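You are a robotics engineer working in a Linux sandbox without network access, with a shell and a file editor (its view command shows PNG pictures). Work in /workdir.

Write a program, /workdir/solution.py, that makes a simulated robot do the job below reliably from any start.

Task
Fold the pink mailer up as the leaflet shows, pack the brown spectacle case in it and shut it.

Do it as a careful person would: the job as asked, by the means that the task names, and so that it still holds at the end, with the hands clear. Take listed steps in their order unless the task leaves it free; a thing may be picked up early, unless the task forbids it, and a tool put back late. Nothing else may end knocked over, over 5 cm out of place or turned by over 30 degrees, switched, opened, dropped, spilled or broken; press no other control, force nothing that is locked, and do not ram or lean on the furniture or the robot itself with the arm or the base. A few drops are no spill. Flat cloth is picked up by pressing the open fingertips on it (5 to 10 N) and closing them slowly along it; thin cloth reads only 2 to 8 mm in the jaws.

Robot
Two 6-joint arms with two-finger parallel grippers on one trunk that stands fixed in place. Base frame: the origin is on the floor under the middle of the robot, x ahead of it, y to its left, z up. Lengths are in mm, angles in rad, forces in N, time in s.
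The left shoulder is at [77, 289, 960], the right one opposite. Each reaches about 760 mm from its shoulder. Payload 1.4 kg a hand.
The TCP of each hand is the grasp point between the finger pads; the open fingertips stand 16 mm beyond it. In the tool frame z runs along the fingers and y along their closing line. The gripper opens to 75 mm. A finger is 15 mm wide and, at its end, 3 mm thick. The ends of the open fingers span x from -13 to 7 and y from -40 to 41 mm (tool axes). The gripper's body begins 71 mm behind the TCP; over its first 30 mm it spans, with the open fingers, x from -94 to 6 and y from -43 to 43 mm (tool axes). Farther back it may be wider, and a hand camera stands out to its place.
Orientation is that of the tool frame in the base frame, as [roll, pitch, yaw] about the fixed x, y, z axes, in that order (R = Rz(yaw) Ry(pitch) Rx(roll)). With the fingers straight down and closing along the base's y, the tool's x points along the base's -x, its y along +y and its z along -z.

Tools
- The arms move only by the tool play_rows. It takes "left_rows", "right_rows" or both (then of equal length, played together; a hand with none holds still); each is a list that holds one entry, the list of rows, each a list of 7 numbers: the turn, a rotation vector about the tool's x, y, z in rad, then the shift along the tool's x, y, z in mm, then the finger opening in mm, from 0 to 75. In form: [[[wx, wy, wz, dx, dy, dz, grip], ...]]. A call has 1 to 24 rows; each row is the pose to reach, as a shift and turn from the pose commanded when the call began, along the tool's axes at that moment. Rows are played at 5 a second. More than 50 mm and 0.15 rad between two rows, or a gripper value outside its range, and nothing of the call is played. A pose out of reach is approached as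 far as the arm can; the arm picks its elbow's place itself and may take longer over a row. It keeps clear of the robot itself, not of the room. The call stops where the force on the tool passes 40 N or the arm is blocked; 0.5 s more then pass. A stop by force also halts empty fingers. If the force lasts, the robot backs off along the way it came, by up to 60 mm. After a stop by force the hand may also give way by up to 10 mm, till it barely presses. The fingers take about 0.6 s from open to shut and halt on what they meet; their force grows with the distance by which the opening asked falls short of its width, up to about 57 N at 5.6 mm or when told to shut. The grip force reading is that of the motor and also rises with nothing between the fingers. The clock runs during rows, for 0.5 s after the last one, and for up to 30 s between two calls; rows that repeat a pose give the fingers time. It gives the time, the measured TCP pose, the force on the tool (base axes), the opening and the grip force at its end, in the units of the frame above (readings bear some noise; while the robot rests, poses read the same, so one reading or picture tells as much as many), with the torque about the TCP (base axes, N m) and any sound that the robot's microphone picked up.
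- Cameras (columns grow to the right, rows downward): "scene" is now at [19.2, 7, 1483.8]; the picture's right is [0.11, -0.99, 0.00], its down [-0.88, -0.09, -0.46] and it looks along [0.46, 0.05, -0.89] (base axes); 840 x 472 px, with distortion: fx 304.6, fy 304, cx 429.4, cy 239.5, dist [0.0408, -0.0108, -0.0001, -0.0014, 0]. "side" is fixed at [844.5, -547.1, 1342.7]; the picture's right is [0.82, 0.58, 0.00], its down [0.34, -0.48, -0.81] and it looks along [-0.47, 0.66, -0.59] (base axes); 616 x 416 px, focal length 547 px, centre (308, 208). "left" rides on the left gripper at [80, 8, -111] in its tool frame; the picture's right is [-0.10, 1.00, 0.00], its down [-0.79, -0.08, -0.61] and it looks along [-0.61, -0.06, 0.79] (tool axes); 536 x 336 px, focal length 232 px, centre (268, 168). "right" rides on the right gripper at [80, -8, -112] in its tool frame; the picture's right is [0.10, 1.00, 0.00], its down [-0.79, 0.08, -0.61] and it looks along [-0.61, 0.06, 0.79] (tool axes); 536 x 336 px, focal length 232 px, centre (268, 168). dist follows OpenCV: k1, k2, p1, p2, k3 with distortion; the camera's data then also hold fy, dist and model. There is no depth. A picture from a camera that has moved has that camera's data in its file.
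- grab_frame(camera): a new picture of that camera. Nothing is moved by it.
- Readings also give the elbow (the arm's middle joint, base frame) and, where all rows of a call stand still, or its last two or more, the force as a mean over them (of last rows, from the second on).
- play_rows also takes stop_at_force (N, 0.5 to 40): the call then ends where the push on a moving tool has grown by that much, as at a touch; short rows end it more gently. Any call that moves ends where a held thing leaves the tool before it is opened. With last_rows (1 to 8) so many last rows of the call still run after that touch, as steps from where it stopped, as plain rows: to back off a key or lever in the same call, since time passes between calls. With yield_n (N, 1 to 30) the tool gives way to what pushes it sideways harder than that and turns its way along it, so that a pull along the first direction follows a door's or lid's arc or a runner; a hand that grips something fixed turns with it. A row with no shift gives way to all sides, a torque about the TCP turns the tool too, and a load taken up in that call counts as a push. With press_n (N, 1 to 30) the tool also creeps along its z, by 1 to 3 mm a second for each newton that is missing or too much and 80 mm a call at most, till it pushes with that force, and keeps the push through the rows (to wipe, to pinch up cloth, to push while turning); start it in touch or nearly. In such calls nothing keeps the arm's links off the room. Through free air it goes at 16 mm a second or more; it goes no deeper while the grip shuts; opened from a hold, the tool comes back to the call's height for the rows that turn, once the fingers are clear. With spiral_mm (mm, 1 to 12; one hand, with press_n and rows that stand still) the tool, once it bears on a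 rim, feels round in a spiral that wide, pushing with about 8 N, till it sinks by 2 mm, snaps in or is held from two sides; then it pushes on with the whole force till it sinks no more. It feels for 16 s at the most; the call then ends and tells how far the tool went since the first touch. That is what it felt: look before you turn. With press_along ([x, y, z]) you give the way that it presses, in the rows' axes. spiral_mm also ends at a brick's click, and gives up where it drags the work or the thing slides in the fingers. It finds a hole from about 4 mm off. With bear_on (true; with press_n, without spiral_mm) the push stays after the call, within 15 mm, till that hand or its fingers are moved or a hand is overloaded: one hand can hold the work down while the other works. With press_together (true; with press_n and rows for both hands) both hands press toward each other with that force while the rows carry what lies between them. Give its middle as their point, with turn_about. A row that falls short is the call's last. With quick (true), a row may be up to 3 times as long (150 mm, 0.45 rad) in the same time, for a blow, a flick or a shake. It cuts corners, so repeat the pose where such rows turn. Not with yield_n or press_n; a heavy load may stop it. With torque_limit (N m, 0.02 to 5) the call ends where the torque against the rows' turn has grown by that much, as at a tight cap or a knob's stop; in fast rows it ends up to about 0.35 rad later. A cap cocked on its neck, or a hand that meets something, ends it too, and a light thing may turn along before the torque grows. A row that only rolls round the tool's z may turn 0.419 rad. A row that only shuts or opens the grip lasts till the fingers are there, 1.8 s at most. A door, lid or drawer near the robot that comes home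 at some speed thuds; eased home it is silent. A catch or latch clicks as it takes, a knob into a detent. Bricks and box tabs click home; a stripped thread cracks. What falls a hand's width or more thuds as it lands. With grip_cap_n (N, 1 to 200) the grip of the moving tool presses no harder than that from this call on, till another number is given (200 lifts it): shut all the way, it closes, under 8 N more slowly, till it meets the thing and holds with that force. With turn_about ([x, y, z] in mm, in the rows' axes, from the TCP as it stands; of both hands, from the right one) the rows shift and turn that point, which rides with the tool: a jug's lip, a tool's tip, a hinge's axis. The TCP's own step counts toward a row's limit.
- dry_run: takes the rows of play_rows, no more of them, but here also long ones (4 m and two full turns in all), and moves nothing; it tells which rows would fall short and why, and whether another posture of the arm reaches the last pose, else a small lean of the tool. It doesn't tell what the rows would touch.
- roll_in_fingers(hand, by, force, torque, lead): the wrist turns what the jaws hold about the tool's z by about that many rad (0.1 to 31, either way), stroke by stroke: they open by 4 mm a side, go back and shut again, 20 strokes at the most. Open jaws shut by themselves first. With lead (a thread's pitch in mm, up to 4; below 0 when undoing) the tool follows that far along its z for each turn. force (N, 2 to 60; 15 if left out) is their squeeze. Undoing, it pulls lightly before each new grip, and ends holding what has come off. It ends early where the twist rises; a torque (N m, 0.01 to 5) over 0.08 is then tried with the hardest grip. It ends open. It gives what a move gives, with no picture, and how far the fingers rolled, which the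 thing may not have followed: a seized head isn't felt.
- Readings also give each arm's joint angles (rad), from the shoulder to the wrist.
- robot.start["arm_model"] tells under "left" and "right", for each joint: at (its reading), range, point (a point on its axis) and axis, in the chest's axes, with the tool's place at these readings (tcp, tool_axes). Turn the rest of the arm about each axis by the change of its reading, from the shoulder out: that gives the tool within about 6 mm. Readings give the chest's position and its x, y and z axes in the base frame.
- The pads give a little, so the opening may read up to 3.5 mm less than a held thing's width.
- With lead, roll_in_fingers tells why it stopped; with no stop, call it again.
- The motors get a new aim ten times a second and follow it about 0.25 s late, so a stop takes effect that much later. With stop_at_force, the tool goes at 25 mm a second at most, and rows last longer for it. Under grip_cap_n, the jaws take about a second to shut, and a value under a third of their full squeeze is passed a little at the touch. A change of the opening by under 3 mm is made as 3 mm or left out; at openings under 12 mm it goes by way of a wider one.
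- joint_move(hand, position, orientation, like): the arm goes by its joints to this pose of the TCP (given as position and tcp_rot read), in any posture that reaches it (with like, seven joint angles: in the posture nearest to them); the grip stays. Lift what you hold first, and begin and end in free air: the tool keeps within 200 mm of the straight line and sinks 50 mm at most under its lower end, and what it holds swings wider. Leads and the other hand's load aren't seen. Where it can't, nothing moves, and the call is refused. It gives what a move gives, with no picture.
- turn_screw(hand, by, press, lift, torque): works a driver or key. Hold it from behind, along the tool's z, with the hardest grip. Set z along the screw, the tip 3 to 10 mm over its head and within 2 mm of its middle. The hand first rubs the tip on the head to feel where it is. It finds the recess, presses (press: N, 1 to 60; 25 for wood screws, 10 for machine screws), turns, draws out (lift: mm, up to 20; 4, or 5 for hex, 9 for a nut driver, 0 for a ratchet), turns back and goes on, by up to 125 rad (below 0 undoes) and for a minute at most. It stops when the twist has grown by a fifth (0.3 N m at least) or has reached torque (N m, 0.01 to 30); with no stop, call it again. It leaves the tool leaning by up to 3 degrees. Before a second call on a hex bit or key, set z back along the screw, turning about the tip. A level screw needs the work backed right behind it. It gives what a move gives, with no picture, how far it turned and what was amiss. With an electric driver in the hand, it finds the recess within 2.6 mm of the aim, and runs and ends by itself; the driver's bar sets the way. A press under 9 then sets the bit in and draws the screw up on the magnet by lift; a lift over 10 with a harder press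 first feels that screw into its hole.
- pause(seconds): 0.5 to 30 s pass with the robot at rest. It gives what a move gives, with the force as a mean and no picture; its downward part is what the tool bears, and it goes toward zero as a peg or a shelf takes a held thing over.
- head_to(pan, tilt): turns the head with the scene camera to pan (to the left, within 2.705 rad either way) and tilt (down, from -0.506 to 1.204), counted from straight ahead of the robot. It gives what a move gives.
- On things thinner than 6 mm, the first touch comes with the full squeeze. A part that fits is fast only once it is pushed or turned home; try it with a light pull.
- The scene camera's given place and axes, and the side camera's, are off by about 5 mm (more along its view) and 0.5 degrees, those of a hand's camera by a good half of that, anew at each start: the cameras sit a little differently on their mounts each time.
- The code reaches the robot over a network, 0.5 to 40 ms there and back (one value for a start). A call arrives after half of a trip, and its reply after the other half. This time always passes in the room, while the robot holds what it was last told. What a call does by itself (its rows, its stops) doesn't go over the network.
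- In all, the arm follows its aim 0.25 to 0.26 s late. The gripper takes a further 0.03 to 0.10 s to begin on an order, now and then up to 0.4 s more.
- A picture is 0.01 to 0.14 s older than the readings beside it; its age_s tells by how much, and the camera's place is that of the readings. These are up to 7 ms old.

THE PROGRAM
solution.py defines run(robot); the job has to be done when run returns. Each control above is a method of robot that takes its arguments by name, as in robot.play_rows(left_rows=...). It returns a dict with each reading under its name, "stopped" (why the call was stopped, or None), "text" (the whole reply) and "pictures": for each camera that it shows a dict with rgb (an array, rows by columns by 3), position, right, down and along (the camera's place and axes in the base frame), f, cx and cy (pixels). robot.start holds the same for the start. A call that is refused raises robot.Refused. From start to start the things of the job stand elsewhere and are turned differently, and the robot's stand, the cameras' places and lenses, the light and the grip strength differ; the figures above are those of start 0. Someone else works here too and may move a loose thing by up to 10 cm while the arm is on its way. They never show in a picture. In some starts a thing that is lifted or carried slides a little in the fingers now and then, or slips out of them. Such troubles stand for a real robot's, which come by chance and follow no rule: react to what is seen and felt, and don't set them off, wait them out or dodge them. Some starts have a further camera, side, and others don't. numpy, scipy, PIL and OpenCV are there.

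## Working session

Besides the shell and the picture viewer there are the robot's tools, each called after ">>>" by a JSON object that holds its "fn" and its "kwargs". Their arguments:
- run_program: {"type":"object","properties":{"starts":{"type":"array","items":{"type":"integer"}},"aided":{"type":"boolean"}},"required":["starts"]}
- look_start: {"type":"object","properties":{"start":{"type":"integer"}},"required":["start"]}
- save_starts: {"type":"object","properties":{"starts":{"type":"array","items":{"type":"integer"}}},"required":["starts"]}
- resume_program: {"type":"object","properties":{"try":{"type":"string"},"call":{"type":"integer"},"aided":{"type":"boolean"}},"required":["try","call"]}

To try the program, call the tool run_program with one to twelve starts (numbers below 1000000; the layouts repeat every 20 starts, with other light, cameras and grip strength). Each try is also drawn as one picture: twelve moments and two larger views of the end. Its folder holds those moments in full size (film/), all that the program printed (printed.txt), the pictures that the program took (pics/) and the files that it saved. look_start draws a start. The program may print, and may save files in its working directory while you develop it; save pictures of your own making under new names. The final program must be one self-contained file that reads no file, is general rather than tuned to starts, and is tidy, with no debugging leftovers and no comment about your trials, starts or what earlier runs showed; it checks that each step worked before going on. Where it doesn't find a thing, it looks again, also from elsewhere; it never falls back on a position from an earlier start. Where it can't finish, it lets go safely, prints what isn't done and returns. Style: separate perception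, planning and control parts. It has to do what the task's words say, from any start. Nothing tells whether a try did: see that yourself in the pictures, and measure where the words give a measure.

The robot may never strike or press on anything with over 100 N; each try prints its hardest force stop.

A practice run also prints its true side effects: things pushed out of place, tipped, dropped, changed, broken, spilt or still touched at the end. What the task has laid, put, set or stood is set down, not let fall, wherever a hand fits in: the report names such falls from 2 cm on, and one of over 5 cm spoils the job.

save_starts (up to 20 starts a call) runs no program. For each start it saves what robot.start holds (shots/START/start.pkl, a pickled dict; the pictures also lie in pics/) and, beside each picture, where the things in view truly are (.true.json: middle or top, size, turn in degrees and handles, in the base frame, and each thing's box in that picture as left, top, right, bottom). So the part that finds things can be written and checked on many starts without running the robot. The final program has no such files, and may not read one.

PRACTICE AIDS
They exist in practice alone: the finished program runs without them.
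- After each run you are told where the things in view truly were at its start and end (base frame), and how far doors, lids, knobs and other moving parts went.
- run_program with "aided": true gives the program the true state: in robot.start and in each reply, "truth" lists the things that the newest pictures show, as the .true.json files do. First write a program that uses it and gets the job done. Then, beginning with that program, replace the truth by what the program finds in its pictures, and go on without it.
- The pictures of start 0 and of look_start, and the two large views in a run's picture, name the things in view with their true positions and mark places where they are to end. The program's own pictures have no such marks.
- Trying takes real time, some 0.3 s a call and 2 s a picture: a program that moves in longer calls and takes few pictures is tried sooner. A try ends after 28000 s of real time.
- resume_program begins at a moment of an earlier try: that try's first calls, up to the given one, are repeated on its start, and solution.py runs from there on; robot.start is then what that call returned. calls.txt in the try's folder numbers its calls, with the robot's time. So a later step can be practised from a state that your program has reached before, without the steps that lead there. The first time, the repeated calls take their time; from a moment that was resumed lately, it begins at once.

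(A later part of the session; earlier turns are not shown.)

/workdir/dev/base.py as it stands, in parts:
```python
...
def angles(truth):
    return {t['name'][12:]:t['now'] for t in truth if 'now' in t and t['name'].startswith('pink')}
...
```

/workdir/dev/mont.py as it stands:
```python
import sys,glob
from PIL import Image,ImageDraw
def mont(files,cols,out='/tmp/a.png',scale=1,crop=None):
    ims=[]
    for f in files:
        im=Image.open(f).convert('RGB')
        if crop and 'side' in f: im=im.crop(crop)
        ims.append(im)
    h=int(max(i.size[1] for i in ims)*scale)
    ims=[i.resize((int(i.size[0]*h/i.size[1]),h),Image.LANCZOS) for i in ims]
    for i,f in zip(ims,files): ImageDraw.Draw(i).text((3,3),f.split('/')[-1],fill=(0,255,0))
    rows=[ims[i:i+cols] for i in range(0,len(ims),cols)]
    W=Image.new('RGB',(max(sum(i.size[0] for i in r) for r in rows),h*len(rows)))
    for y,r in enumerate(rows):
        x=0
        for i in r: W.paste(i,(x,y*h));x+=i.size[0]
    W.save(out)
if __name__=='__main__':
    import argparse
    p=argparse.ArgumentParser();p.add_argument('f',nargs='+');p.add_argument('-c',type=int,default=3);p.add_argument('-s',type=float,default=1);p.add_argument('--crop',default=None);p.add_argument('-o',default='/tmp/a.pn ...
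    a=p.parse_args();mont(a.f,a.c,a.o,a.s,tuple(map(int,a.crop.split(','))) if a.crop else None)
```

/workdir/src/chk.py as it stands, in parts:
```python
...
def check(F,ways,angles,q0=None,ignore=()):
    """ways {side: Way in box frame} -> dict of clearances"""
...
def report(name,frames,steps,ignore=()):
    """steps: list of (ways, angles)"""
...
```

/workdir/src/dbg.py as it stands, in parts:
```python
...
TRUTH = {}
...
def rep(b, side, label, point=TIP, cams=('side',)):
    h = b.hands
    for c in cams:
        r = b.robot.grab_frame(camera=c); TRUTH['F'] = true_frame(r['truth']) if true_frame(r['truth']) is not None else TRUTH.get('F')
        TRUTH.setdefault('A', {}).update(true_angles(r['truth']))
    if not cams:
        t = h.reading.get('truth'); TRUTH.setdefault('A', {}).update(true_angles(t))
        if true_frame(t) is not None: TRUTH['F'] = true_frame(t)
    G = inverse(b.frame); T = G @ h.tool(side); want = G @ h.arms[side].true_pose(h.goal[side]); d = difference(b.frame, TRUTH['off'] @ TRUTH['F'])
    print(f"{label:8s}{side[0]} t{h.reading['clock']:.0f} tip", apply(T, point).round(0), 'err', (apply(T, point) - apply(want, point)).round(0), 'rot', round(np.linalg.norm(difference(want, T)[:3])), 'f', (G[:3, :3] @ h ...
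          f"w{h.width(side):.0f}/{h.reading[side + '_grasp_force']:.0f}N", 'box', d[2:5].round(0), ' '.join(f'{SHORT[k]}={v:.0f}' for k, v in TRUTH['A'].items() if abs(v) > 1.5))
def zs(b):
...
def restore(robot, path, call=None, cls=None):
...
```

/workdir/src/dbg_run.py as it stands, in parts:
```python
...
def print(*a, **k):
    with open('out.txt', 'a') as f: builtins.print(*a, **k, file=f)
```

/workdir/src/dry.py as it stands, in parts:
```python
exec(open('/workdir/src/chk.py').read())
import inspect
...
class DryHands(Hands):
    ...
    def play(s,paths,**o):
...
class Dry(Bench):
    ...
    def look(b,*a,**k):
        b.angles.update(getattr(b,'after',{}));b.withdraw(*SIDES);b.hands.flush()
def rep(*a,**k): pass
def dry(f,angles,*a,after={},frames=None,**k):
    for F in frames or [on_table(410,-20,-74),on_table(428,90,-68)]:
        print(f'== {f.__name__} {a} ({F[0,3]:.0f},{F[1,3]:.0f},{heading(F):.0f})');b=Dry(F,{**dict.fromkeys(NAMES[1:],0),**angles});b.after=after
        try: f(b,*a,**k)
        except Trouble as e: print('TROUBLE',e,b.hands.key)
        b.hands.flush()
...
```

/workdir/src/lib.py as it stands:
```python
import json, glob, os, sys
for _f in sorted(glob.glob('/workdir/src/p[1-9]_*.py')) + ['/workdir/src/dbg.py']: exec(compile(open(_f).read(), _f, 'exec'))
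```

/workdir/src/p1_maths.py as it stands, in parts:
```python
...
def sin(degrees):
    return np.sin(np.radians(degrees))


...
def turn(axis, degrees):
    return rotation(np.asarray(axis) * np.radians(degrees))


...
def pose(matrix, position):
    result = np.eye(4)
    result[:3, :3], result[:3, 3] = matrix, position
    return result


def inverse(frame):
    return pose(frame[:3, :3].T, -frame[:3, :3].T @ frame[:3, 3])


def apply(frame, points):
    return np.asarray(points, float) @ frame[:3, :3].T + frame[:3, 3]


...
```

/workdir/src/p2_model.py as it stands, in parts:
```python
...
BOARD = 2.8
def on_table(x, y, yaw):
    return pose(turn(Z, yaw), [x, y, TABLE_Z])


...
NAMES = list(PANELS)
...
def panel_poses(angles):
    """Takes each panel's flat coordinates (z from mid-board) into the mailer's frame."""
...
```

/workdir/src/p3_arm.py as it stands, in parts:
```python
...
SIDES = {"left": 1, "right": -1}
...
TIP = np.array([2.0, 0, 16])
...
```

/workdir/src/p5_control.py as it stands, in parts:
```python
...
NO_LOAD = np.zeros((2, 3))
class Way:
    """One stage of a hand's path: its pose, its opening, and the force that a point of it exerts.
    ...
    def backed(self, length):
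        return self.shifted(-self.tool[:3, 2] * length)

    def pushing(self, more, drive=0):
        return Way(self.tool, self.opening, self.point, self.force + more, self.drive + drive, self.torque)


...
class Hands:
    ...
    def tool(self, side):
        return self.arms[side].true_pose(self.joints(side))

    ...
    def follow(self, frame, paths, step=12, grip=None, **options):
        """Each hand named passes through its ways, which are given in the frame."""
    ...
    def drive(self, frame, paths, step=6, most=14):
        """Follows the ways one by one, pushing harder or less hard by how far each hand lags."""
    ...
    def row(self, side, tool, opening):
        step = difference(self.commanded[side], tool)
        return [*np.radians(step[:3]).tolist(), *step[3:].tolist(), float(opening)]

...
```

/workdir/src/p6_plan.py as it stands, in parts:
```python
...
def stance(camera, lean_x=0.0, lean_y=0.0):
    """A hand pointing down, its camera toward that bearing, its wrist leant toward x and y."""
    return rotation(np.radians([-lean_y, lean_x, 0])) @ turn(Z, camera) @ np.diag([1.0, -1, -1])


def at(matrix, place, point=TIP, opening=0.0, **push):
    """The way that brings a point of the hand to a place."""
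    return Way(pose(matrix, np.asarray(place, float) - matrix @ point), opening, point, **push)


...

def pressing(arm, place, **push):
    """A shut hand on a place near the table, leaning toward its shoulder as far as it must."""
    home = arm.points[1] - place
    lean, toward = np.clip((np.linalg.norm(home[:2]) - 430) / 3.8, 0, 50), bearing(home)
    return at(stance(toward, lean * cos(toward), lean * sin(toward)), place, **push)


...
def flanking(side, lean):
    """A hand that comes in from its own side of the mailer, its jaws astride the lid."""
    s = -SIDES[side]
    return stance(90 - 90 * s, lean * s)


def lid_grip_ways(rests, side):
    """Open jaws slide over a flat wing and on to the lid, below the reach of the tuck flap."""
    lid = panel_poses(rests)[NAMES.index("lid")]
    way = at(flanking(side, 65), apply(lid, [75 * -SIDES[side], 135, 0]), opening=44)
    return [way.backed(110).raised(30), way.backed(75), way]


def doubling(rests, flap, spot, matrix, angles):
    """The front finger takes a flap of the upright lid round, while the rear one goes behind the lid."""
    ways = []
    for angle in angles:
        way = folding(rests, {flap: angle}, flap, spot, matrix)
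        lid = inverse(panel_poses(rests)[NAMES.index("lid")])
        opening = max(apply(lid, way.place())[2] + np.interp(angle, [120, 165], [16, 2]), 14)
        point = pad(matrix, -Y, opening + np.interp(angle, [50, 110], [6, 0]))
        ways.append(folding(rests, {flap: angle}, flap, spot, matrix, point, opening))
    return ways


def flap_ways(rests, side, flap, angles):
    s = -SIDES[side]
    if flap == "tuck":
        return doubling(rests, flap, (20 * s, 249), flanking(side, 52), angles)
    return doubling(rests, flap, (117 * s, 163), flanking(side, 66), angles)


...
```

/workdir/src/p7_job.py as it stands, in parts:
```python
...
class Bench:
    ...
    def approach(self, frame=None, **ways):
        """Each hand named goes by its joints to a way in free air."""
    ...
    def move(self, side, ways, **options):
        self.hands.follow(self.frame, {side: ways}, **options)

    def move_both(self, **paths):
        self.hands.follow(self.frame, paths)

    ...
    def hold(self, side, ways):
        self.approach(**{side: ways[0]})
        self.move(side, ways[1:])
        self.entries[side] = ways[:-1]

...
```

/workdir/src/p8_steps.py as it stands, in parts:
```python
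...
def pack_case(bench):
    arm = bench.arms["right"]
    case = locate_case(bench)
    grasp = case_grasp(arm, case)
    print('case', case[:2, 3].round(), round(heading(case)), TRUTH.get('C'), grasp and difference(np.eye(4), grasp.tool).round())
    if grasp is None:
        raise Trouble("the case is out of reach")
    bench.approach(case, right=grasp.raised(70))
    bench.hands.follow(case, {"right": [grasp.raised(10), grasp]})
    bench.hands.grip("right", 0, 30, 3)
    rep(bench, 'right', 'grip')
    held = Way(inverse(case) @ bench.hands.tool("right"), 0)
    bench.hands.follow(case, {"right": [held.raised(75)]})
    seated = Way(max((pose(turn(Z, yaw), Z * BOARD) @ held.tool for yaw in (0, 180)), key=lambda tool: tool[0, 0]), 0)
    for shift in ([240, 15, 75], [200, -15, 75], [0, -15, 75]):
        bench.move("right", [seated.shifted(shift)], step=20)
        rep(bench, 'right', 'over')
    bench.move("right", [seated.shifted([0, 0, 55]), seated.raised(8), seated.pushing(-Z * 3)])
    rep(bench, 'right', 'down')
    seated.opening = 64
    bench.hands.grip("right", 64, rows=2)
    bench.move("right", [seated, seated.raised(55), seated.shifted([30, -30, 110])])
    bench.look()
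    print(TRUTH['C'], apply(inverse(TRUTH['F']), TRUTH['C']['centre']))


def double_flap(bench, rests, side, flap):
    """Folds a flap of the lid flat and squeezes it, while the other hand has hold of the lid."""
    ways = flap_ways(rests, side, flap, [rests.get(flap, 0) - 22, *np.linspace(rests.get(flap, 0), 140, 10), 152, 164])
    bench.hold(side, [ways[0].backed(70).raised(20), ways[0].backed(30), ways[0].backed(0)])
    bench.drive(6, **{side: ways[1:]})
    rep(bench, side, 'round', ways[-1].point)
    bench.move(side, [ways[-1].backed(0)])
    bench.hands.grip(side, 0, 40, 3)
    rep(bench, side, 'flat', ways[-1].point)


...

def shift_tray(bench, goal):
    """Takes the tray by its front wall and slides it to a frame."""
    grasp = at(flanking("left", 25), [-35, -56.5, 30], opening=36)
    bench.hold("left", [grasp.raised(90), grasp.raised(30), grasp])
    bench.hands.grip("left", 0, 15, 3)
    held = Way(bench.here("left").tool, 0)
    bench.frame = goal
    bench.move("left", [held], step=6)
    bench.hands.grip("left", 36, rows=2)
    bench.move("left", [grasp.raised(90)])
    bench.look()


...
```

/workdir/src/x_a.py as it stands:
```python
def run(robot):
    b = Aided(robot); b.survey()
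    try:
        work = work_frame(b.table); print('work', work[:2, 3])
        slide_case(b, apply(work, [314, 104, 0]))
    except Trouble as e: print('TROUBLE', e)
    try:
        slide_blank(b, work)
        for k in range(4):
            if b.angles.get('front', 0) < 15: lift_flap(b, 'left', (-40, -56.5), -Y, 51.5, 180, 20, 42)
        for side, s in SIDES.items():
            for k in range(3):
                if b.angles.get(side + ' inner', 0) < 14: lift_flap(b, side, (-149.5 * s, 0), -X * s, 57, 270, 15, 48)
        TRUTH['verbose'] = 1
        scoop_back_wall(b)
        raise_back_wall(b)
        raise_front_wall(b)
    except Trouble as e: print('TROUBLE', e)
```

>>> {"fn": "resume_program", "kwargs": {"try": "067_start0", "call": 556, "aided": true}}

```text
start 0: the program ran to its end; ended at 989 s after 108 calls; force stops 0; side effects: none; picture: runs/069_start0/film.png
truly, at the start (base frame, mm): pink mailer middle [401.0, 27.0, 741.0], turned -80.0 degrees; brown spectacle case middle [606.0, -123.0, 756.0], turned -175.0 degrees; pink mailer inside top [405.0, 28.0, 743.0], turned -80.0 degrees; pink mailer left front ear middle [301.0, 131.0, 741.0], turned to -0.0 degrees (shut 90.0, open 0.0); pink mailer left outer wall middle [380.0, 149.0, 741.0], turned to -0.0 degrees (shut 90.0, open 0.0); pink mailer front wall middle [321.0, 13.0, 741.0], turned to 0.0 degrees (shut 90.0, open 0.0); pink mailer left wall top middle [375.0, 178.0, 741.0], turned to 0.0 degrees (shut 90.0, open 0.0); pink mailer left inner wall middle [370.0, 206.0, 741.0], turned to 0.0 degrees (shut 90.0, open 0.0); pink mailer right front ear middle [342.0, -105.0, 741.0], turned to -0.0 degrees (shut 90.0, open 0.0); pink mailer left back ear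 middle [460.0, 159.0, 741.0], turned to 0.0 degrees (shut 90.0, open 0.0); pink mailer right wall top middle [428.0, -123.0, 741.0], turned to 0.0 degrees (shut 90.0, open 0.0); pink mailer right outer wall middle [423.0, -95.0, 741.0], turned to -0.0 degrees (shut 90.0, open 0.0); pink mailer back wall middle [482.0, 41.0, 741.0], turned to -0.0 degrees (shut 90.0, open 0.0); pink mailer right inner wall middle [433.0, -151.0, 741.0], turned to 0.0 degrees (shut 90.0, open 0.0); pink mailer left lid wing middle [544.0, 159.0, 741.0], turned to 0.0 degrees (shut 90.0, open 0.0); pink mailer right back ear middle [501.0, -77.0, 741.0], turned to 0.0 degrees (shut 90.0, open 0.0)
truly, at the end (base frame, mm): pink mailer middle [341.0, 0.0, 741.0], turned -87.0 degrees; brown spectacle case middle [347.0, 2.0, 759.0], turned -93.0 degrees; pink mailer inside top [345.0, 1.0, 743.0], turned -87.0 degrees; pink mailer left lid wing middle [388.0, 108.0, 849.0], turned to 2.1 degrees (shut 90.0, open 0.0); pink mailer tuck flap middle [386.0, 2.0, 923.0], turned to 12.0 degrees (shut 90.0, open 0.0); pink mailer right lid wing middle [399.0, -102.0, 849.0], turned to 1.5 degrees (shut 90.0, open 0.0); pink mailer left wall top middle [336.0, 96.0, 793.0], turned to 88.3 degrees (shut 90.0, open 0.0); pink mailer right wall top middle [346.0, -95.0, 793.0], turned to 80.9 degrees (shut 90.0, open 0.0); pink mailer lid middle [394.0, 3.0, 847.0], turned to 1.5 degrees (shut 90.0, open 0.0); pink mailer left outer wall middle [336.0, 99.0, 767.0], turned to 89.4 degrees (shut 90.0, open 0.0); pink mailer left inner wall middle [337.0, 92.0, 768.0], turned to 90.9 degrees (shut 90.0, open 0.0); pink mailer right outer wall middle [346.0, -98.0, 767.0], turned to 89.5 degrees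 (shut 90.0, open 0.0); pink mailer right inner wall middle [345.0, -91.0, 769.0], turned to 98.2 degrees (shut 90.0, open 0.0); pink mailer back wall middle [397.0, 3.0, 767.0], turned to 90.9 degrees (shut 90.0, open 0.0); pink mailer front wall middle [284.0, -2.0, 767.0], turned to 89.9 degrees (shut 90.0, open 0.0); leaflet middle [679.0, 277.0, 873.0], turned -44.0 degrees
truly, parts that move: pink mailer left front ear turns from 90 (shut) to 0 (open) degrees: -0 at the start, -0 to -0 on the way, -0 at the end; pink mailer left outer wall turns from 90 (shut) to 0 (open) degrees: -0 at the start, -0 to 89.4 on the way, 89.4 at the end; pink mailer front wall turns from 90 (shut) to 0 (open) degrees: 0 at the start, 0 to 89.9 on the way, 89.9 at the end; pink mailer left wall top turns from 90 (shut) to 0 (open) degrees: 0 at the start, 0 to 88.4 on the way, 88.3 at the end; pink mailer left inner wall turns from 90 (shut) to 0 (open) degrees: 0 at the start, 0 to 90.9 on the way, 90.9 at the end; pink mailer right front ear turns from 90 (shut) to 0 (open) degrees: -0 at the start, -0 to -0 on the way, -0 at the end; pink mailer left back ear turns from 90 (shut) to 0 (open) degrees: 0 at the start, 0 to 0 on the way, 0 at the end; pink mailer right wall top turns from 90 (shut) to 0 (open) degrees: 0 at the start, 0 to 81.1 on the way, 80.9 at the end
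```

```bash
/workdir/last
```

```text
/workdir/runs/069_start0
[390.   0.] -87.0
case [ 633. -286.] -5 {'name': 'brown spectacle case', 'centre': [620.0, -301.0, 756.0], 'size': [150.0, 52.0, 32.0], 'yaw': 173.0, 'tilt': 0, 'foot_top_z': [740.0, 772.0]} [  0. 160.   0. -14.  -0.  21.]
grip    r t862 tip [306. 122.   4.] err [-0. -1. -1.] rot 0 f [-1.  2.  3.] w52/28N box [-1.  0. -0.] LI=91 LT=88 LFE=90 LO=89 RI=98 RFE=90 LBE=90 RT=81 RO=90 front=89 RBE=90 back=89
over    r t868 tip [251.  11.  76.] err [-0. -4. -6.] rot 1 f [ 1.  3. -1.] w52/28N box [-1.  0. -0.] LI=91 LT=88 LFE=90 LO=89 RI=98 RFE=90 LBE=90 RT=81 RO=90 front=89 RBE=90 back=89
over    r t869 tip [210. -16.  78.] err [-1. -2. -4.] rot 1 f [ 1.  3. -2.] w52/28N box [-1.  0. -0.] LI=91 LT=88 LFE=90 LO=89 RI=98 RFE=90 LBE=90 RT=81 RO=90 front=89 RBE=90 back=89
over    r t872 tip [ 11. -16.  79.] err [-0. -1. -3.] rot 1 f [ 0.  1. -1.] w52/28N box [-1.  0. -0.] LI=91 LT=88 LFE=90 LO=89 RI=98 RFE=90 LBE=90 RT=81 RO=90 front=89 RBE=90 back=89
  !! t874 ['the right forearm leant on something, up to 8 N']
down    r t874 tip [ 8. 24. 30.] err [-4. 24. 23.] rot 5 f [ 0. -3.  3.] w52/28N box [-1.  0.  1.] LI=91 LT=88 LFE=90 LO=89 RI=98 RFE=90 LBE=90 RT=81 RO=90 front=89 RBE=90 back=89 lid=7 tuck=8
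  !! t875 ['the right forearm leant on something, up to 9 N']
  !! t878 ['the right forearm leant on something, up to 6 N']
LOOK18 call 580 t882 at 428,-22,-73 moved [2. 2. 4.] vs [ 0. -0.  2.] 0.58 LI=91 LT=88 LFE=90 LO=89 RI=98 RFE=90 LBE=90 RT=81 RO=90 front=89 RBE=90 back=89
{'name': 'brown spectacle case', 'centre': [422.0, -31.0, 759.0], 'size': [150.0, 52.0, 32.0], 'yaw': -81.0, 'tilt': 0, 'foot_top_z': [743.0, 775.0]} [-1.79315094  8.76268279 19.        ]
LOOK19 call 592 t901 at 391,-2,-87 moved [-0.  2.  1.] vs [0. 1. 1.] 0.60 LI=91 LT=88 LFE=90 LO=89 RI=98 RFE=90 LBE=90 RT=81 RO=90 front=90 RBE=90 back=89
hold    r t912 tip [76. 57. 78.] err [ 1. -1. -2.] rot 0 f [0. 1. 1.] w2/44N box [-0. -0. -0.] LI=91 LT=88 LFE=90 LO=89 RI=98 RFE=90 LBE=90 RT=81 RO=90 front=90 RBE=90 back=89
  l [-20.  65. 192.] err [-0.  2. -2.] F0+1 box [-0. -0. -0.] tuck=1
  l [-20.  55. 193.] err [-0.  0. -1.] F2+1 box [ 2. -0. -1.] tuck=6 RW=1
  l [-21.  47. 191.] err [-1.  0.  1.] F3+1 box [ 3. -0. -2.] tuck=11 RW=3
  l [-21.  44. 189.] err [-1.  4.  4.] F5+2 box [ 3.  1. -3.] tuck=12
  l [-21.  40. 182.] err [-1.  7.  3.] F6+3 box [ 4.  1. -3.] tuck=17
  l [-23.  43. 172.] err [-3. 12.  1.] F7+4 box [ 4.  1. -3.] tuck=21
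  l [-31.  50. 147.] err [-11.  21. -16.] F8+0 box [ 5.  1. -2.] tuck=29 RW=5
  l [-32.  60. 142.] err [-12.  30. -12.] F9-4 box [ 5.  1. -2.] tuck=30
  l [-32.  67. 140.] err [-12.  34.  -6.] F11-9 box [ 4.  1. -3.] tuck=20
  l [-31.  70. 141.] err [-11.  31.   1.] F12-12 box [ 4.  1. -2.] tuck=16
  l [-29.  70. 140.] err [-9. 27.  4.] F13-13 box [ 4.  1. -3.] 
  l [-26.  72. 136.] err [-6. 23.  3.] F14-14 box [ 3. -0. -2.] tuck=14
round   l t930 tip [-26.  72. 136.] err [-6. 23.  3.] rot 5 f [-0.  2.  1.] w14/0N box [ 3. -0. -2.] LI=91 LT=88 LFE=90 LO=89 RI=98 RFE=90 LBE=90 RT=81 RO=90 front=90 RBE=90 back=91 tuck=14 RW=4
flat    l t933 tip [-25.  70. 137.] err [-5. 20.  4.] rot 4 f [-1.  1.  1.] w0/1N box [ 3. -0. -3.] LI=91 LT=88 LFE=90 LO=89 RI=98 RFE=90 LBE=90 RT=81 RO=90 front=90 RBE=90 back=91 tuck=16 RW=4
free    l t936 tip [-74.  54. 209.] err [ 1. -0. -1.] rot 0 f [ 1.  2. -0.] w49/0N box [  3.  -5. -10.] LI=91 LT=88 LFE=90 LO=89 RI=98 RFE=90 LBE=90 RT=81 RO=90 front=90 RBE=90 back=90 tuck=12 RW=3
STATE tuck clock 936.0
calls 617
  l [-117.   60.  106.] err [ 0. -1. -2.] F0+0 box [ 2. -5. -9.] 
  l [-117.   49.  105.] err [-1. -3. -3.] F1-1 box [ 2. -5. -9.] LW=0
  l [-116.   45.  106.] err [-2. -0. -2.] F2-0 box [ 3. -5. -9.] LW=6
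  l [-110.   39.  108.] err [-1.  0. -1.] F2-0 box [  3.  -4. -10.] LW=13
  l [-105.   38.  109.] err [-2.  5.  0.] F3+1 box [  4.  -3. -11.] LW=13 RW=4
  l [-95.  39. 112.] err [0. 9. 4.] F3+1 box [  5.  -2. -13.] LW=12 RW=6
  l [-84.  44. 116.] err [ 3. 14.  7.] F4+0 box [  5.  -1. -13.] LW=11
  l [-78.  50. 118.] err [ 2. 19.  9.] F5-1 box [  5.  -1. -12.] 
  l [-71.  56. 118.] err [ 1. 22.  9.] F5-4 box [  4.  -1. -11.] 
  l [-67.  58. 117.] err [-1. 19.  8.] F6-6 box [  4.  -2. -11.] LW=11
  l [-64.  60. 115.] err [-2. 16.  6.] F6-6 box [  4.  -2. -11.] 
  l [-61.  61. 112.] err [-1. 12.  4.] F7-7 box [  4.  -2. -10.] 
round   l t954 tip [-61.  61. 112.] err [-1. 12.  4.] rot 3 f [-2.  0.  1.] w14/0N box [  4.  -2. -10.] LI=91 LT=88 LFE=90 LO=89 RI=98 RFE=90 LBE=90 RT=81 RO=90 LW=10 front=90 RBE=90 back=90 tuck=12 RW=4
flat    l t956 tip [-59.  60. 112.] err [ 0. 10.  3.] rot 2 f [-1.  0. -0.] w0/0N box [  3.  -2. -10.] LI=91 LT=88 LFE=90 LO=89 RI=98 RFE=90 LBE=90 RT=81 RO=90 LW=4 front=90 RBE=90 back=90 tuck=12 RW=4
  r [116.  61. 107.] err [-1.  0. -1.] F0+0 box [  3.  -2. -10.] LW=2 lid=0 RW=1
  r [116.  49. 107.] err [-0. -3. -2.] F1-1 box [  2.  -4. -12.] lid=1
  r [113.  42. 106.] err [-1. -3. -2.] F2-1 box [  1.  -5. -15.] 
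  r [108.  36. 107.] err [-1. -2. -2.] F2-2 box [ -1.  -6. -18.] 
  r [101.  30. 108.] err [-2. -3. -0.] F3-2 box [ -3.  -8. -22.] 
  r [ 93.  29. 108.] err [-2. -2. -1.] F3-3 box [ -4.  -9. -24.] 
  r [ 85.  28. 109.] err [-2. -1.  0.] F4-4 box [ -5. -10. -26.] 
  r [ 76.  30. 110.] err [-3. -0.  1.] F5-4 box [ -6. -10. -27.] 
  r [ 70.  35. 110.] err [-2.  1.  2.] F5-5 box [ -6. -10. -27.] 
  r [ 65.  40. 110.] err [-1.  1.  1.] F6-5 box [ -6. -10. -27.] 
  r [ 60.  49. 111.] err [-2.  5.  3.] F6-6 box [ -6. -10. -27.] 
  r [ 58.  53. 111.] err [-2.  4.  3.] F7-7 box [ -6. -10. -27.] 
round   r t977 tip [ 58.  53. 111.] err [-2.  4.  3.] rot 1 f [ 0. -3. -0.] w14/0N box [ -6. -10. -27.] LI=91 LT=88 LFE=90 LO=89 RI=98 RFE=90 LBE=90 RT=81 RO=90 LW=2 front=90 RBE=90 back=90 tuck=12
flat    r t979 tip [ 59.  51. 109.] err [-1.  2.  1.] rot 0 f [-1. -2.  1.] w0/44N box [ -6. -10. -27.] LI=91 LT=88 LFE=90 LO=89 RI=98 RFE=90 LBE=90 RT=81 RO=90 LW=2 front=90 RBE=90 back=90 tuck=12
free    r t982 tip [156.  54. 135.] err [ 1.  0. -2.] rot 0 f [-0. -2. -0.] w44/0N box [ -6. -10. -27.] LI=91 LT=88 LFE=90 LO=89 RI=98 RFE=90 LBE=90 RT=81 RO=90 LW=2 front=90 RBE=90 back=90 tuck=12
free    l t986 tip [-154.   54.  135.] err [ 1.  0. -2.] rot 0 f [ 2. -1.  1.] w44/0N box [  2. -14. -38.] LI=91 LT=88 LFE=90 LO=89 RI=98 RFE=90 LBE=90 RT=81 RO=90 LW=2 front=90 RBE=90 back=91 tuck=12
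LOOK20 call 664 t989 at 351,11,-86 moved [  1. -14. -40.] vs [-0. -0. -2.] 0.57 LI=91 LT=88 LFE=90 LO=89 RI=98 RFE=90 LBE=90 RT=81 RO=90 LW=2 front=90 RBE=90 back=91 tuck=12
```

```bash
cd /workdir/src; cat > /tmp/g2.py <<'E'
exec(open('/workdir/src/chk.py').read())
A=dict(front=89,back=89)
for s in SIDES: A.update({f'{s} {k}':90 for k in ('front ear','back ear','outer','top','inner')})
FS=[on_table(413,-30,-77),on_table(428,90,-68),on_table(390,0,-87),on_table(420,90,-81)]
for lean,tilt,y in ((20,0,0),(30,0,0),(40,0,0),(20,8,0),(30,8,0),(30,0,-12),(40,0,-12),(30,8,-10),(45,8,-10)):
    m=turn(X,tilt)@stance(0,lean)
    report(f'{lean} {tilt} {y}',FS,[({'right':at(m,[10,y,z],opening=64)},A) for z in (80,40,8)],ignore=('front','back'))
E
python3 /tmp/g2.py; cd ..; python3 dev/mont.py runs/069_start0/pics/62[0-9]_side.png runs/069_start0/pics/63[0-9]_side.png -c 3 -s 1.2 --crop 130,30,560,400; ls runs/069_start0/pics/*side.png | head -20
```

```text
== 20 0 0
  (413,-30,-77) r:lid=-3@2 r:tuck=-12@2
  (428,90,-68) rlim=12@0 r:lid=-3@2 r:tuck=-12@2
  (390,0,-87) r:lid=-3@2 r:tuck=-6@2
  (420,90,-81) rlim=25@0 r:lid=-3@2 r:tuck=-7@2
== 30 0 0
  (413,-30,-77) r:lid=-3@2 r:tuck=-13@2
  (428,90,-68) rlim=23@0 r:lid=-3@2 r:tuck=-12@2
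  (390,0,-87) r:lid=-3@2 r:tuck=-7@2
  (420,90,-81) r:lid=-3@2 r:tuck=-7@2
== 40 0 0
  (413,-30,-77) rtab=22@2 r:lid=-5@2 r:tuck=-14@2 r:right wing=1@2
  (428,90,-68) rtab=22@2 r:lid=-3@2 r:tuck=-13@2 r:right wing=3@2
  (390,0,-87) rtab=22@2 r:lid=-3@2 r:tuck=-8@2
  (420,90,-81) rtab=22@2 r:lid=-3@2 r:tuck=-7@2
== 20 8 0
  (413,-30,-77) r:lid=5@2 r:tuck=6@0
  (428,90,-68) r:lid=5@2 r:tuck=6@0
  (390,0,-87) r:lid=5@2 r:tuck=6@0
  (420,90,-81) r:lid=5@2 r:tuck=6@0
== 30 8 0
  (413,-30,-77) r:lid=4@2 r:tuck=6@0
  (428,90,-68) r:lid=4@2 r:tuck=6@0
  (390,0,-87) r:lid=4@2 r:tuck=6@0
  (420,90,-81) r:lid=4@2 r:tuck=6@0
== 30 0 -12
  (413,-30,-77) r:lid=6@2 r:tuck=-1@2
  (428,90,-68) r:lid=6@2 r:tuck=-0@2
  (390,0,-87) r:lid=6@2 r:tuck=5@2
  (420,90,-81) r:lid=6@2 r:tuck=5@2
== 40 0 -12
  (413,-30,-77) rtab=22@2 r:lid=5@2 r:tuck=-2@2
  (428,90,-68) rtab=22@2 r:lid=6@2 r:tuck=-1@2
  (390,0,-87) rtab=22@2 r:lid=6@2 r:tuck=5@2
  (420,90,-81) rtab=22@2 r:lid=6@2 r:tuck=5@2
== 30 8 -10
  (413,-30,-77) 
  (428,90,-68) 
  (390,0,-87) 
  (420,90,-81) 
== 45 8 -10
  (413,-30,-77) rtab=7@2
  (428,90,-68) rtab=7@2
  (390,0,-87) rtab=7@2
  (420,90,-81) rtab=7@2
runs/069_start0/pics/622_side.png
runs/069_start0/pics/630_side.png
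runs/069_start0/pics/633_side.png
runs/069_start0/pics/635_side.png
runs/069_start0/pics/637_side.png
runs/069_start0/pics/639_side.png
runs/069_start0/pics/646_side.png
runs/069_start0/pics/658_side.png
runs/069_start0/pics/663_side.png
runs/069_start0/pics/678_side.png
runs/069_start0/pics/681_side.png
runs/069_start0/pics/683_side.png
runs/069_start0/pics/699_side.png
runs/069_start0/pics/702_side.png
runs/069_start0/pics/719_side.png
runs/069_start0/pics/722_side.png
runs/069_start0/pics/724_side.png
runs/069_start0/pics/726_side.png
runs/069_start0/pics/731_side.png
```

```bash
cd /workdir/src; python3 - <<'E'
s=open('p8_steps.py').read()
i=s.index("    seated = Way(max(");j=s.index("    for shift in ([240")
s=s[:i]+"    seated = seat_way(held)\n"+s[j:]
s=s.replace("seated.opening = 64","seated.opening = 62").replace('bench.hands.grip("right", 64, rows=2)','bench.hands.grip("right", 62, rows=2)')
i=s.index("def double_flap");j=s.index("def shift_tray")
s=s[:i]+'''def bend_flaps(bench, flaps, angle):
    """Each hand named takes a flap of the lid and turns it about its crease, so that it keeps a set."""
    rests = bench.angles
    entries = {side: flap_grip_ways(rests, side, flap) for side, flap in flaps.items()}
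    bench.approach(**{side: ways[0] for side, ways in entries.items()})
    bench.move_both(**entries)
    bench.hands.play({side: [(bench.hands.goal[side], NO_LOAD, 0)] * 3 for side in flaps}, grip_cap_n=30)
    for a in np.linspace(20, angle, 5):
        bench.hands.follow(bench.frame, {side: [turned(rests, flap, a, entries[side][-1])] for side, flap in flaps.items()}, grip=0)
        rep(bench, list(flaps)[0], f'bend{a:.0f}')
    ways = {side: turned(rests, flap, 0.55 * (angle - 9), entries[side][-1]) for side, flap in flaps.items()}
    bench.hands.follow(bench.frame, {side: [way] for side, way in ways.items()}, grip=0)
    bench.move_both(**{side: [way, way, way.backed(60)] for side, way in ways.items()})
    rep(bench, list(flaps)[0], 'free')


def double_flaps(bench, flaps):
    """Each hand named takes a bent flap on round to the lid and squeezes it flat."""
    rests = bench.angles
    paths = {side: flap_ways(rests, side, flap, [*np.linspace(rests[flap] - 16, 140, 8), 152, 164])
             for side, flap in flaps.items()}
    bench.approach(**{side: ways[0].backed(70) for side, ways in paths.items()})
    bench.move_both(**{side: [ways[0].backed(0)] for side, ways in paths.items()})
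    bench.drive(5, **{side: ways[1:] for side, ways in paths.items()})
    bench.move_both(**{side: [ways[-1].backed(0)] for side, ways in paths.items()})
    bench.hands.play({side: [(bench.hands.goal[side], NO_LOAD, 0)] * 3 for side in flaps}, grip_cap_n=40)
    for side in flaps: rep(bench, side, 'flat', paths[side][-1].point)
    paths = {side: flap_ways({**rests, flap: 90}, side, flap, [150, 130, 112, 95, 85]) for side, flap in flaps.items()}
    bench.move_both(**{side: [*ways, ways[-1].backed(70)] for side, ways in paths.items()})
    rep(bench, side, 'free')


def fold_tuck(bench):
    grip = lid_grip_ways(bench.angles, "right")
    bench.hold("right", grip)
    bench.hands.grip("right", 0, 45, 3)
    bend_flaps(bench, {"left": "tuck"}, 105)
    bench.angles["tuck"] = 52
    double_flaps(bench, {"left": "tuck"})
    bench.hands.grip("right", 44, rows=2)
    bench.move("right", grip[::-1])
    bench.look()


def fold_wings(bench):
    wings = {side: f"{side} wing" for side in SIDES}
    bend_flaps(bench, wings, 80)
    bench.look()
    double_flaps(bench, wings)
    bench.look()


'''+s[j:]
open('p8_steps.py','w').write(s)
s=open('p6_plan.py').read()
i=s.index("def doubling")
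s=s[:i]+'''def flap_grip_ways(rests, side, flap):
    """Open jaws slide over the edge of one of the lid's flaps."""
    s = -SIDES[side]
    spot, lean = ((20 * s, 234), 52) if flap == "tuck" else ((104 * s, 160), 70)
    flat = {**rests, flap: 0}
    way = at(flanking(side, lean), apply(panel_poses(flat)[NAMES.index(flap)], [*spot, 0]), opening=40)
    return [turned(flat, flap, rests.get(flap, 0), way.backed(length)) for length in (85, 45, 0)]


def turned(rests, panel, angle, way):
    """The way of a hand that rides on a panel, once that is folded to an angle."""
    before, after = (panel_poses(angles)[NAMES.index(panel)] for angles in (rests, {**rests, panel: angle}))
    return Way(after @ inverse(before) @ way.tool, way.opening)


'''+s[i:]
s=s.replace("def pressing(",'''def seat_way(held):
    """Sets the held case down on the base, the wrist leaning to the right and away from the lid."""
    level = max((pose(turn(Z, yaw), Z * BOARD) @ held.tool for yaw in (0, 180)), key=lambda tool: tool[0, 0])
    tilt = 10 - np.degrees(np.arcsin(level[1, 2]))
    return at(turn(X, tilt) @ level[:3, :3], apply(level, TIP) + Z * 12 * abs(sin(tilt)))


def pressing(''')
s=s.replace("(117 * s, 163), flanking(side, 66)","(116 * s, 163), flanking(side, 66)")
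open('p6_plan.py','w').write(s)
E
cat > /tmp/g1.py <<'E'
exec(open('/workdir/src/dry.py').read())
A=dict(front=89,back=89)
for s in SIDES: A.update({f'{s} {k}':90 for k in ('front ear','back ear','outer','top','inner')})
def state(*a):pass
TRUTH['calls']=0
FS=[on_table(390,0,-87),on_table(420,90,-81)]
dry(fold_tuck,A,frames=FS)
dry(fold_wings,{**A,'tuck':95},after={'left wing':39,'right wing':39},frames=FS)
E
python3 /tmp/g1.py; grep -n "" p8_steps.py | sed -n 268,315p
```

```text
== fold_tuck () (390,0,-87)
  fold_tuck:301 n36 llim=7@1 rlim=7@14 r:RW=-5@36
  fold_tuck:302 n3 r:lid=-2@1 r:tuck=7@1 r:RW=-5@1
  bend_flaps:273 n3 l:tuck=-2@1
TROUBLE the left hand can't reach its place ('bend_flaps', 275)
  bend_flaps:275 n11 l:tuck=-7@1
== fold_tuck () (420,90,-81)
  fold_tuck:301 n30 llim=8@1 r:RW=-5@30
  fold_tuck:302 n3 r:lid=-2@1 r:tuck=7@1 r:RW=-5@1
  bend_flaps:271 n8 llim=11@1
  bend_flaps:273 n3 l:tuck=-2@1
TROUBLE the left hand can't reach its place ('bend_flaps', 275)
  bend_flaps:275 n11 l:tuck=-7@1
== fold_wings () (390,0,-87)
  bend_flaps:271 n12 llim=9@1 rlim=3@12
  bend_flaps:272 n9 rlim=3@1
  bend_flaps:273 n3 l:LW=-2@1 r:RW=-2@1
  bend_flaps:275 n15 l:tuck=-2@15 l:LW=-7@1 r:tuck=-2@15 r:RW=-7@1
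  bend_flaps:278 n6 l:tuck=-0@1 l:LW=5@5 r:tuck=-0@1 r:RW=5@5
  bend_flaps:279 n8 llim=10@8 l:LW=-7@3 r:RW=-7@3
  fold_wings:314 n22 llim=6@22 rlim=6@22
  double_flaps:288 n11 llim=9@1 rlim=7@1
  double_flaps:289 n6 l:LW=5@6 r:RW=5@6
  double_flaps:290 n15 l:lid=2@15 l:tuck=-10@15 l:LW=-12@15 r:lid=2@15 r:tuck=-10@15 r:RW=-12@15
  double_flaps:291 n2 l:lid=2@1 l:tuck=-10@1 l:LW=-12@1 r:lid=2@1 r:tuck=-10@1 r:RW=-12@1
  double_flaps:292 n3 l:lid=-5@1 l:tuck=-8@1 l:LW=-12@1 r:lid=-5@1 r:tuck=-8@1 r:RW=-12@1
  double_flaps:295 n12 l:lid=-0@1 l:tuck=-10@1 l:LW=-12@1 r:lid=-0@1 r:tuck=-10@1 r:RW=-12@1
  fold_wings:316 n10 llim=6@10 rlim=6@10
== fold_wings () (420,90,-81)
TROUBLE the left hand can't reach its place None
268:    """Each hand named takes a flap of the lid and turns it about its crease, so that it keeps a set."""
269:    rests = bench.angles
270:    entries = {side: flap_grip_ways(rests, side, flap) for side, flap in flaps.items()}
271:    bench.approach(**{side: ways[0] for side, ways in entries.items()})
272:    bench.move_both(**entries)
273:    bench.hands.play({side: [(bench.hands.goal[side], NO_LOAD, 0)] * 3 for side in flaps}, grip_cap_n=30)
274:    for a in np.linspace(20, angle, 5):
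275:        bench.hands.follow(bench.frame, {side: [turned(rests, flap, a, entries[side][-1])] for side, flap in flaps.items()}, grip=0)
276:        rep(bench, list(flaps)[0], f'bend{a:.0f}')
277:    ways = {side: turned(rests, flap, 0.55 * (angle - 9), entries[side][-1]) for side, flap in flaps.items()}
278:    bench.hands.follow(bench.frame, {side: [way] for side, way in ways.items()}, grip=0)
279:    bench.move_both(**{side: [way, way, way.backed(60)] for side, way in ways.items()})
280:    rep(bench, list(flaps)[0], 'free')
281:
282:
283:def double_flaps(bench, flaps):
284:    """Each hand named takes a bent flap on round to the lid and squeezes it flat."""
285:    rests = bench.angles
286:    paths = {side: flap_ways(rests, side, flap, [*np.linspace(rests[flap] - 16, 140, 8), 152, 164])
287:             for side, flap in flaps.items()}
288:    bench.approach(**{side: ways[0].backed(70) for side, ways in paths.items()})
289:    bench.move_both(**{side: [ways[0].backed(0)] for side, ways in paths.items()})
290:    bench.drive(5, **{side: ways[1:] for side, ways in paths.items()})
291:    bench.move_both(**{side: [ways[-1].backed(0)] for side, ways in paths.items()})
292:    bench.hands.play({side: [(bench.hands.goal[side], NO_LOAD, 0)] * 3 for side in flaps}, grip_cap_n=40)
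293:    for side in flaps: rep(bench, side, 'flat', paths[side][-1].point)
294:    paths = {side: flap_ways({**rests, flap: 90}, side, flap, [150, 130, 112, 95, 85]) for side, flap in flaps.items()}
295:    bench.move_both(**{side: [*ways, ways[-1].backed(70)] for side, ways in paths.items()})
296:    rep(bench, side, 'free')
297:
298:
299:def fold_tuck(bench):
300:    grip = lid_grip_ways(bench.angles, "right")
301:    bench.hold("right", grip)
302:    bench.hands.grip("right", 0, 45, 3)
303:    bend_flaps(bench, {"left": "tuck"}, 105)
304:    bench.angles["tuck"] = 52
305:    double_flaps(bench, {"left": "tuck"})
306:    bench.hands.grip("right", 44, rows=2)
307:    bench.move("right", grip[::-1])
308:    bench.look()
309:
310:
311:def fold_wings(bench):
312:    wings = {side: f"{side} wing" for side in SIDES}
313:    bend_flaps(bench, wings, 80)
314:    bench.look()
315:    double_flaps(bench, wings)
```

```bash
cd /workdir/src; cat > /tmp/g2.py <<'E'
exec(open('/workdir/src/chk.py').read())
A=dict(front=89,back=89)
for s in SIDES: A.update({f'{s} {k}':90 for k in ('front ear','back ear','outer','top','inner')})
A.update({'left wing':95,'right wing':95})
FS=[on_table(390,0,-87),on_table(420,90,-81)]
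for side in SIDES:
  s=-SIDES[side]
  for flip in (0,1):
    for lean in (0,15,30,45,60):
        m=stance(90-90*s+180*flip,lean*s)
        w=at(m,apply(panel_poses(A)[NAMES.index('tuck')],[10*s,236,0]))
        out=[]
        for F in FS:
            q=None;row=[]
            for a in range(0,121,15):
                o,qq=check(F,{side:turned(A,'tuck',a,w)},{**A,'tuck':a},q,('tuck','lid'));q={**Q0,**qq}
                k=min(o,key=o.get);row.append(f'{o[k]:3.0f}{k[1:3]}' if o[k]<12 else '  .  ')
            out.append(''.join(row))
        print(side[0],flip,lean,' | '.join(out))
E
python3 /tmp/g2.py
```

```text
l 0 0 -57li-389li-381li-364li-340li-325li-361li-482li-549li | -82li  .    .    .    .    .  -12li-217li-531li
l 0 15   7li  .    .    .    .    .  -17be-199li-499li |  12li  .    .    .    .    .  -55li-291li-622li
l 0 30   .    .    .    .    .    .  -57li-268li-548li |   .    .    .    .    .    .  -108li-354li-320li
l 0 45   .    .    .    .    .   12li-95li-318li-515li |   .    .    .    .    .    8li-145li-355li-545li
l 0 60   .    .    .    .    .    6li-102li-272li-422li |   .    .    .    .    .    4li-133li-314li-464li
l 1 0 -35li-46li-51li-47li-29li  4li-53li-374li-625li | -12li-22li-26li-22li -5li  9li-102li-388li-628li
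l 1 15 -20li-25li-24li-14li  2li  .  -92li-357li-555li |   1li  0li  0li  2li  7li  .  -143li-378li-612li
l 1 30 -12li-12li -6li  2li  8li  4:l-103li-329li-464li |   5li  4li  5li  8li  .    4:l-137li-338li-502li
l 1 45 -13li -8li  1li  2:l -1:l -5:l-76li-221li-377li |   6li  7li  7:l  2:l -1:l -5:l-89li-242li-383li
l 1 60 -31li-19li-11:l-12:l-12:l-12:l-34li-113li-193li |  -7:l -9:l-11:l-12:l-12:l-12:l-39li-124li-211li
r 0 0 -53li-392li-387li-375li-359li-350li-385li-509li-558li | -72li-37li-414li-402li-390li-391li-435li-535li-570li
r 0 15   3li  .    .    .    .    .  -28li-218li-529li | -48li-14li-446li-446li-442li-442li-462li-520li-576li
r 0 30   .    .    .    .    .    .  -69li-296li-559li | -25li  .    .    .    .    .    3li-110li-269li
r 0 45   .    .    .    .    .    .  -96li-324li-509li |   6li  .    .    .    .    .    1li-114li-253li
r 0 60   .    .    .    .    .    8li-88li-250li-413li |   .    .    .    .    .    .    2li-82li-169li
r 1 0 -15li-24li-27li-22li -4li 10li-64li-371li-608li | -71li-24li-25li-17li  1li 11li  4li-167li-486li
r 1 15   0li -3li -2li  2li  7li  .  -95li-355li-542li | -44li -7li -4li  2li  7li  .    1li-158li-420li
r 1 30   3li  3li  4li  7li 12li  4:r-91li-307li-452li |   1li  1li  3li  6li 11li  4:r -4:r-120li-275li
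r 1 45   4li  5li  6li  2:r -1:r -5:r-57li-187li-341li |   0li  1li  4li  2:r -1:r -5:r-10:r-64li-154li
r 1 60  -7:r -9:r-11:r-12:r-12:r-12:r-16li-93li-170li | -18li -9:r-11:r-12:r-12:r-12:r-12:r-12:r-65li
```

```bash
cd /workdir/src; python3 - <<'E'
s=open('p8_steps.py').read()
i=s.index("def fold_tuck");j=s.index("def shift_tray")
s=s[:i]+'''def fold_tuck(bench):
    bend_flaps(bench, {"left": "tuck"}, 76)
    bench.look()
    double_flaps(bench, {"left": "tuck"})
    bench.look()


def fold_wings(bench):
    wings = {side: f"{side} wing" for side in SIDES}
    bend_flaps(bench, wings, 96)
    bench.look()
    double_flaps(bench, wings)
    bench.look()


'''+s[j:]
s=s.replace("[turned(rests, flap, a, entries[side][-1])] for side","[turned(rests, flap, a, entries[side][-1]).pushing(-Z * 4 / len(flaps))] for side")
open('p8_steps.py','w').write(s)
s=open('p6_plan.py').read()
s=s.replace('''((20 * s, 234), 52) if flap == "tuck" else ((104 * s, 160), 70)''','''((8 * s, 235), 35) if flap == "tuck" else ((107 * s, 165), 52)''')
s=s.replace("(116 * s, 163), flanking(side, 66)","(118 * s, 170), flanking(side, 52)").replace("(20 * s, 249), flanking(side, 52)","(5 * s, 250), flanking(side, 48)")
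open('p6_plan.py','w').write(s)
E
cat > /tmp/g1.py <<'E'
exec(open('/workdir/src/dry.py').read())
A=dict(front=89,back=89)
for s in SIDES: A.update({f'{s} {k}':90 for k in ('front ear','back ear','outer','top','inner')})
def state(*a):pass
TRUTH['calls']=0
FS=[on_table(390,0,-87),on_table(420,90,-81)]
dry(fold_wings,A,after={'left wing':48,'right wing':48},frames=FS)
dry(fold_tuck,{**A,'left wing':95,'right wing':95},after={'tuck':37},frames=FS)
E
python3 /tmp/g1.py
```

```text
== fold_wings () (390,0,-87)
  bend_flaps:271 n9 llim=9@1 rlim=8@1
  bend_flaps:273 n3 l:LW=-2@1 r:RW=-2@1
  bend_flaps:275 n15 l:LW=-7@1 r:RW=-7@1 arms=3@15
  bend_flaps:278 n7 l:LW=4@7 r:RW=4@7
  bend_flaps:279 n8 l:LW=-6@3 r:RW=-6@3
  fold_wings:309 n18 llim=6@18 rlim=6@18
  double_flaps:288 n9 llim=9@1 rlim=8@1
  double_flaps:289 n6 l:LW=2@6 r:RW=2@6
  double_flaps:290 n15 l:lid=2@15 l:tuck=1@15 l:LW=-7@4 r:lid=2@15 r:tuck=1@15 r:RW=-7@4
  double_flaps:291 n2 l:lid=2@1 l:tuck=1@1 l:LW=-7@1 r:lid=2@1 r:tuck=1@1 r:RW=-7@1
  double_flaps:292 n3 l:lid=-5@1 l:tuck=-6@1 l:LW=-10@1 r:lid=-5@1 r:tuck=-6@1 r:RW=-10@1
  double_flaps:295 n12 l:lid=-0@1 l:tuck=-1@1 l:LW=-7@1 r:lid=-0@1 r:tuck=-1@1 r:RW=-7@1
  fold_wings:311 n8 llim=6@8 rlim=6@8
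== fold_wings () (420,90,-81)
  bend_flaps:271 n9 llim=9@1
  bend_flaps:273 n3 l:LW=-2@1 r:RW=-2@1
  bend_flaps:275 n15 l:LW=-7@1 r:RW=-7@1 arms=6@15
  bend_flaps:278 n7 l:LW=4@7 r:RW=4@7
  bend_flaps:279 n9 l:LW=-6@3 r:RW=-6@3
  fold_wings:309 n16 llim=8@16
  double_flaps:288 n9 llim=9@1
  double_flaps:289 n6 l:LW=2@6 r:RW=2@6
  double_flaps:290 n15 l:lid=2@15 l:tuck=1@15 l:LW=-7@4 r:lid=2@15 r:tuck=1@15 r:RW=-7@4
  double_flaps:291 n2 l:lid=2@1 l:tuck=1@1 l:LW=-7@1 r:lid=2@1 r:tuck=1@1 r:RW=-7@1
  double_flaps:292 n3 l:lid=-5@1 l:tuck=-6@1 l:LW=-10@1 r:lid=-5@1 r:tuck=-6@1 r:RW=-10@1
  double_flaps:295 n12 l:lid=-0@1 l:tuck=-1@1 l:LW=-7@1 r:lid=-0@1 r:tuck=-1@1 r:RW=-7@1
  fold_wings:311 n8 llim=8@8
== fold_tuck () (390,0,-87)
  bend_flaps:271 n19 rlim=7@1 llim=8@14
  bend_flaps:273 n3 l:tuck=-2@1
  bend_flaps:275 n13 l:tuck=-7@1
  bend_flaps:278 n6 l:tuck=4@5
  bend_flaps:279 n8 l:tuck=-5@3
  fold_tuck:301 n13 llim=6@13 rlim=6@13
  double_flaps:288 n20 rlim=7@1 llim=10@14
  double_flaps:289 n6 l:tuck=6@6
  double_flaps:290 n16 l:lid=2@16 l:tuck=-18@16
  double_flaps:291 n4 l:lid=2@1 l:tuck=-18@1
  double_flaps:292 n3 l:lid=-5@1 l:tuck=-18@1
  double_flaps:295 n14 l:lid=-2@1 l:tuck=-17@1
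  fold_tuck:303 n13 llim=6@13 rlim=6@13
== fold_tuck () (420,90,-81)
  bend_flaps:271 n20 rlim=10@13 llim=8@14
  bend_flaps:273 n3 l:tuck=-2@1
  bend_flaps:275 n13 llim=11@13 l:tuck=-7@1
  bend_flaps:278 n6 l:tuck=4@5
  bend_flaps:279 n8 l:tuck=-5@3
  fold_tuck:301 n13 llim=8@13 rlim=10@1
  double_flaps:288 n20 rlim=10@13 llim=10@14
  double_flaps:289 n6 l:tuck=6@6
  double_flaps:290 n16 l:lid=2@16 l:tuck=-18@16
  double_flaps:291 n4 l:lid=2@1 l:tuck=-18@1
  double_flaps:292 n3 l:lid=-5@1 l:tuck=-18@1
  double_flaps:295 n14 l:lid=-2@1 l:tuck=-17@1
  fold_tuck:303 n13 llim=8@13 rlim=10@1
```

```bash
cd /workdir/src; sed -i 's/bend_flaps(bench, wings, 96)/bend_flaps(bench, wings, 86)/' p8_steps.py; python3 /tmp/g1.py | grep arms; cat > x_b.py <<'E'
def run(robot):
    b = bench = restore(robot, '/workdir/runs/069_start0/s19.pkl')
    TRUTH['verbose'] = 1
    try:
        fold_wings(b)
        fold_tuck(b)
    except Trouble as e: print('TROUBLE', e)
E
sed -i "s/for k, v in TRUTH\['A'\].items() if abs(v) > 1.5))/for k, v in TRUTH['A'].items() if abs(v) > 1.5 and not any(w in k for w in TRUTH.get('skip', ()))))/" dbg.py
sed -i "s/    TRUTH\['verbose'\] = 1/    TRUTH['verbose'] = 1; TRUTH['skip'] = ('ear', 'outer', 'top', 'inner', 'front')/" x_b.py; ./mk x_b.py
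```

```text
(no output)
```

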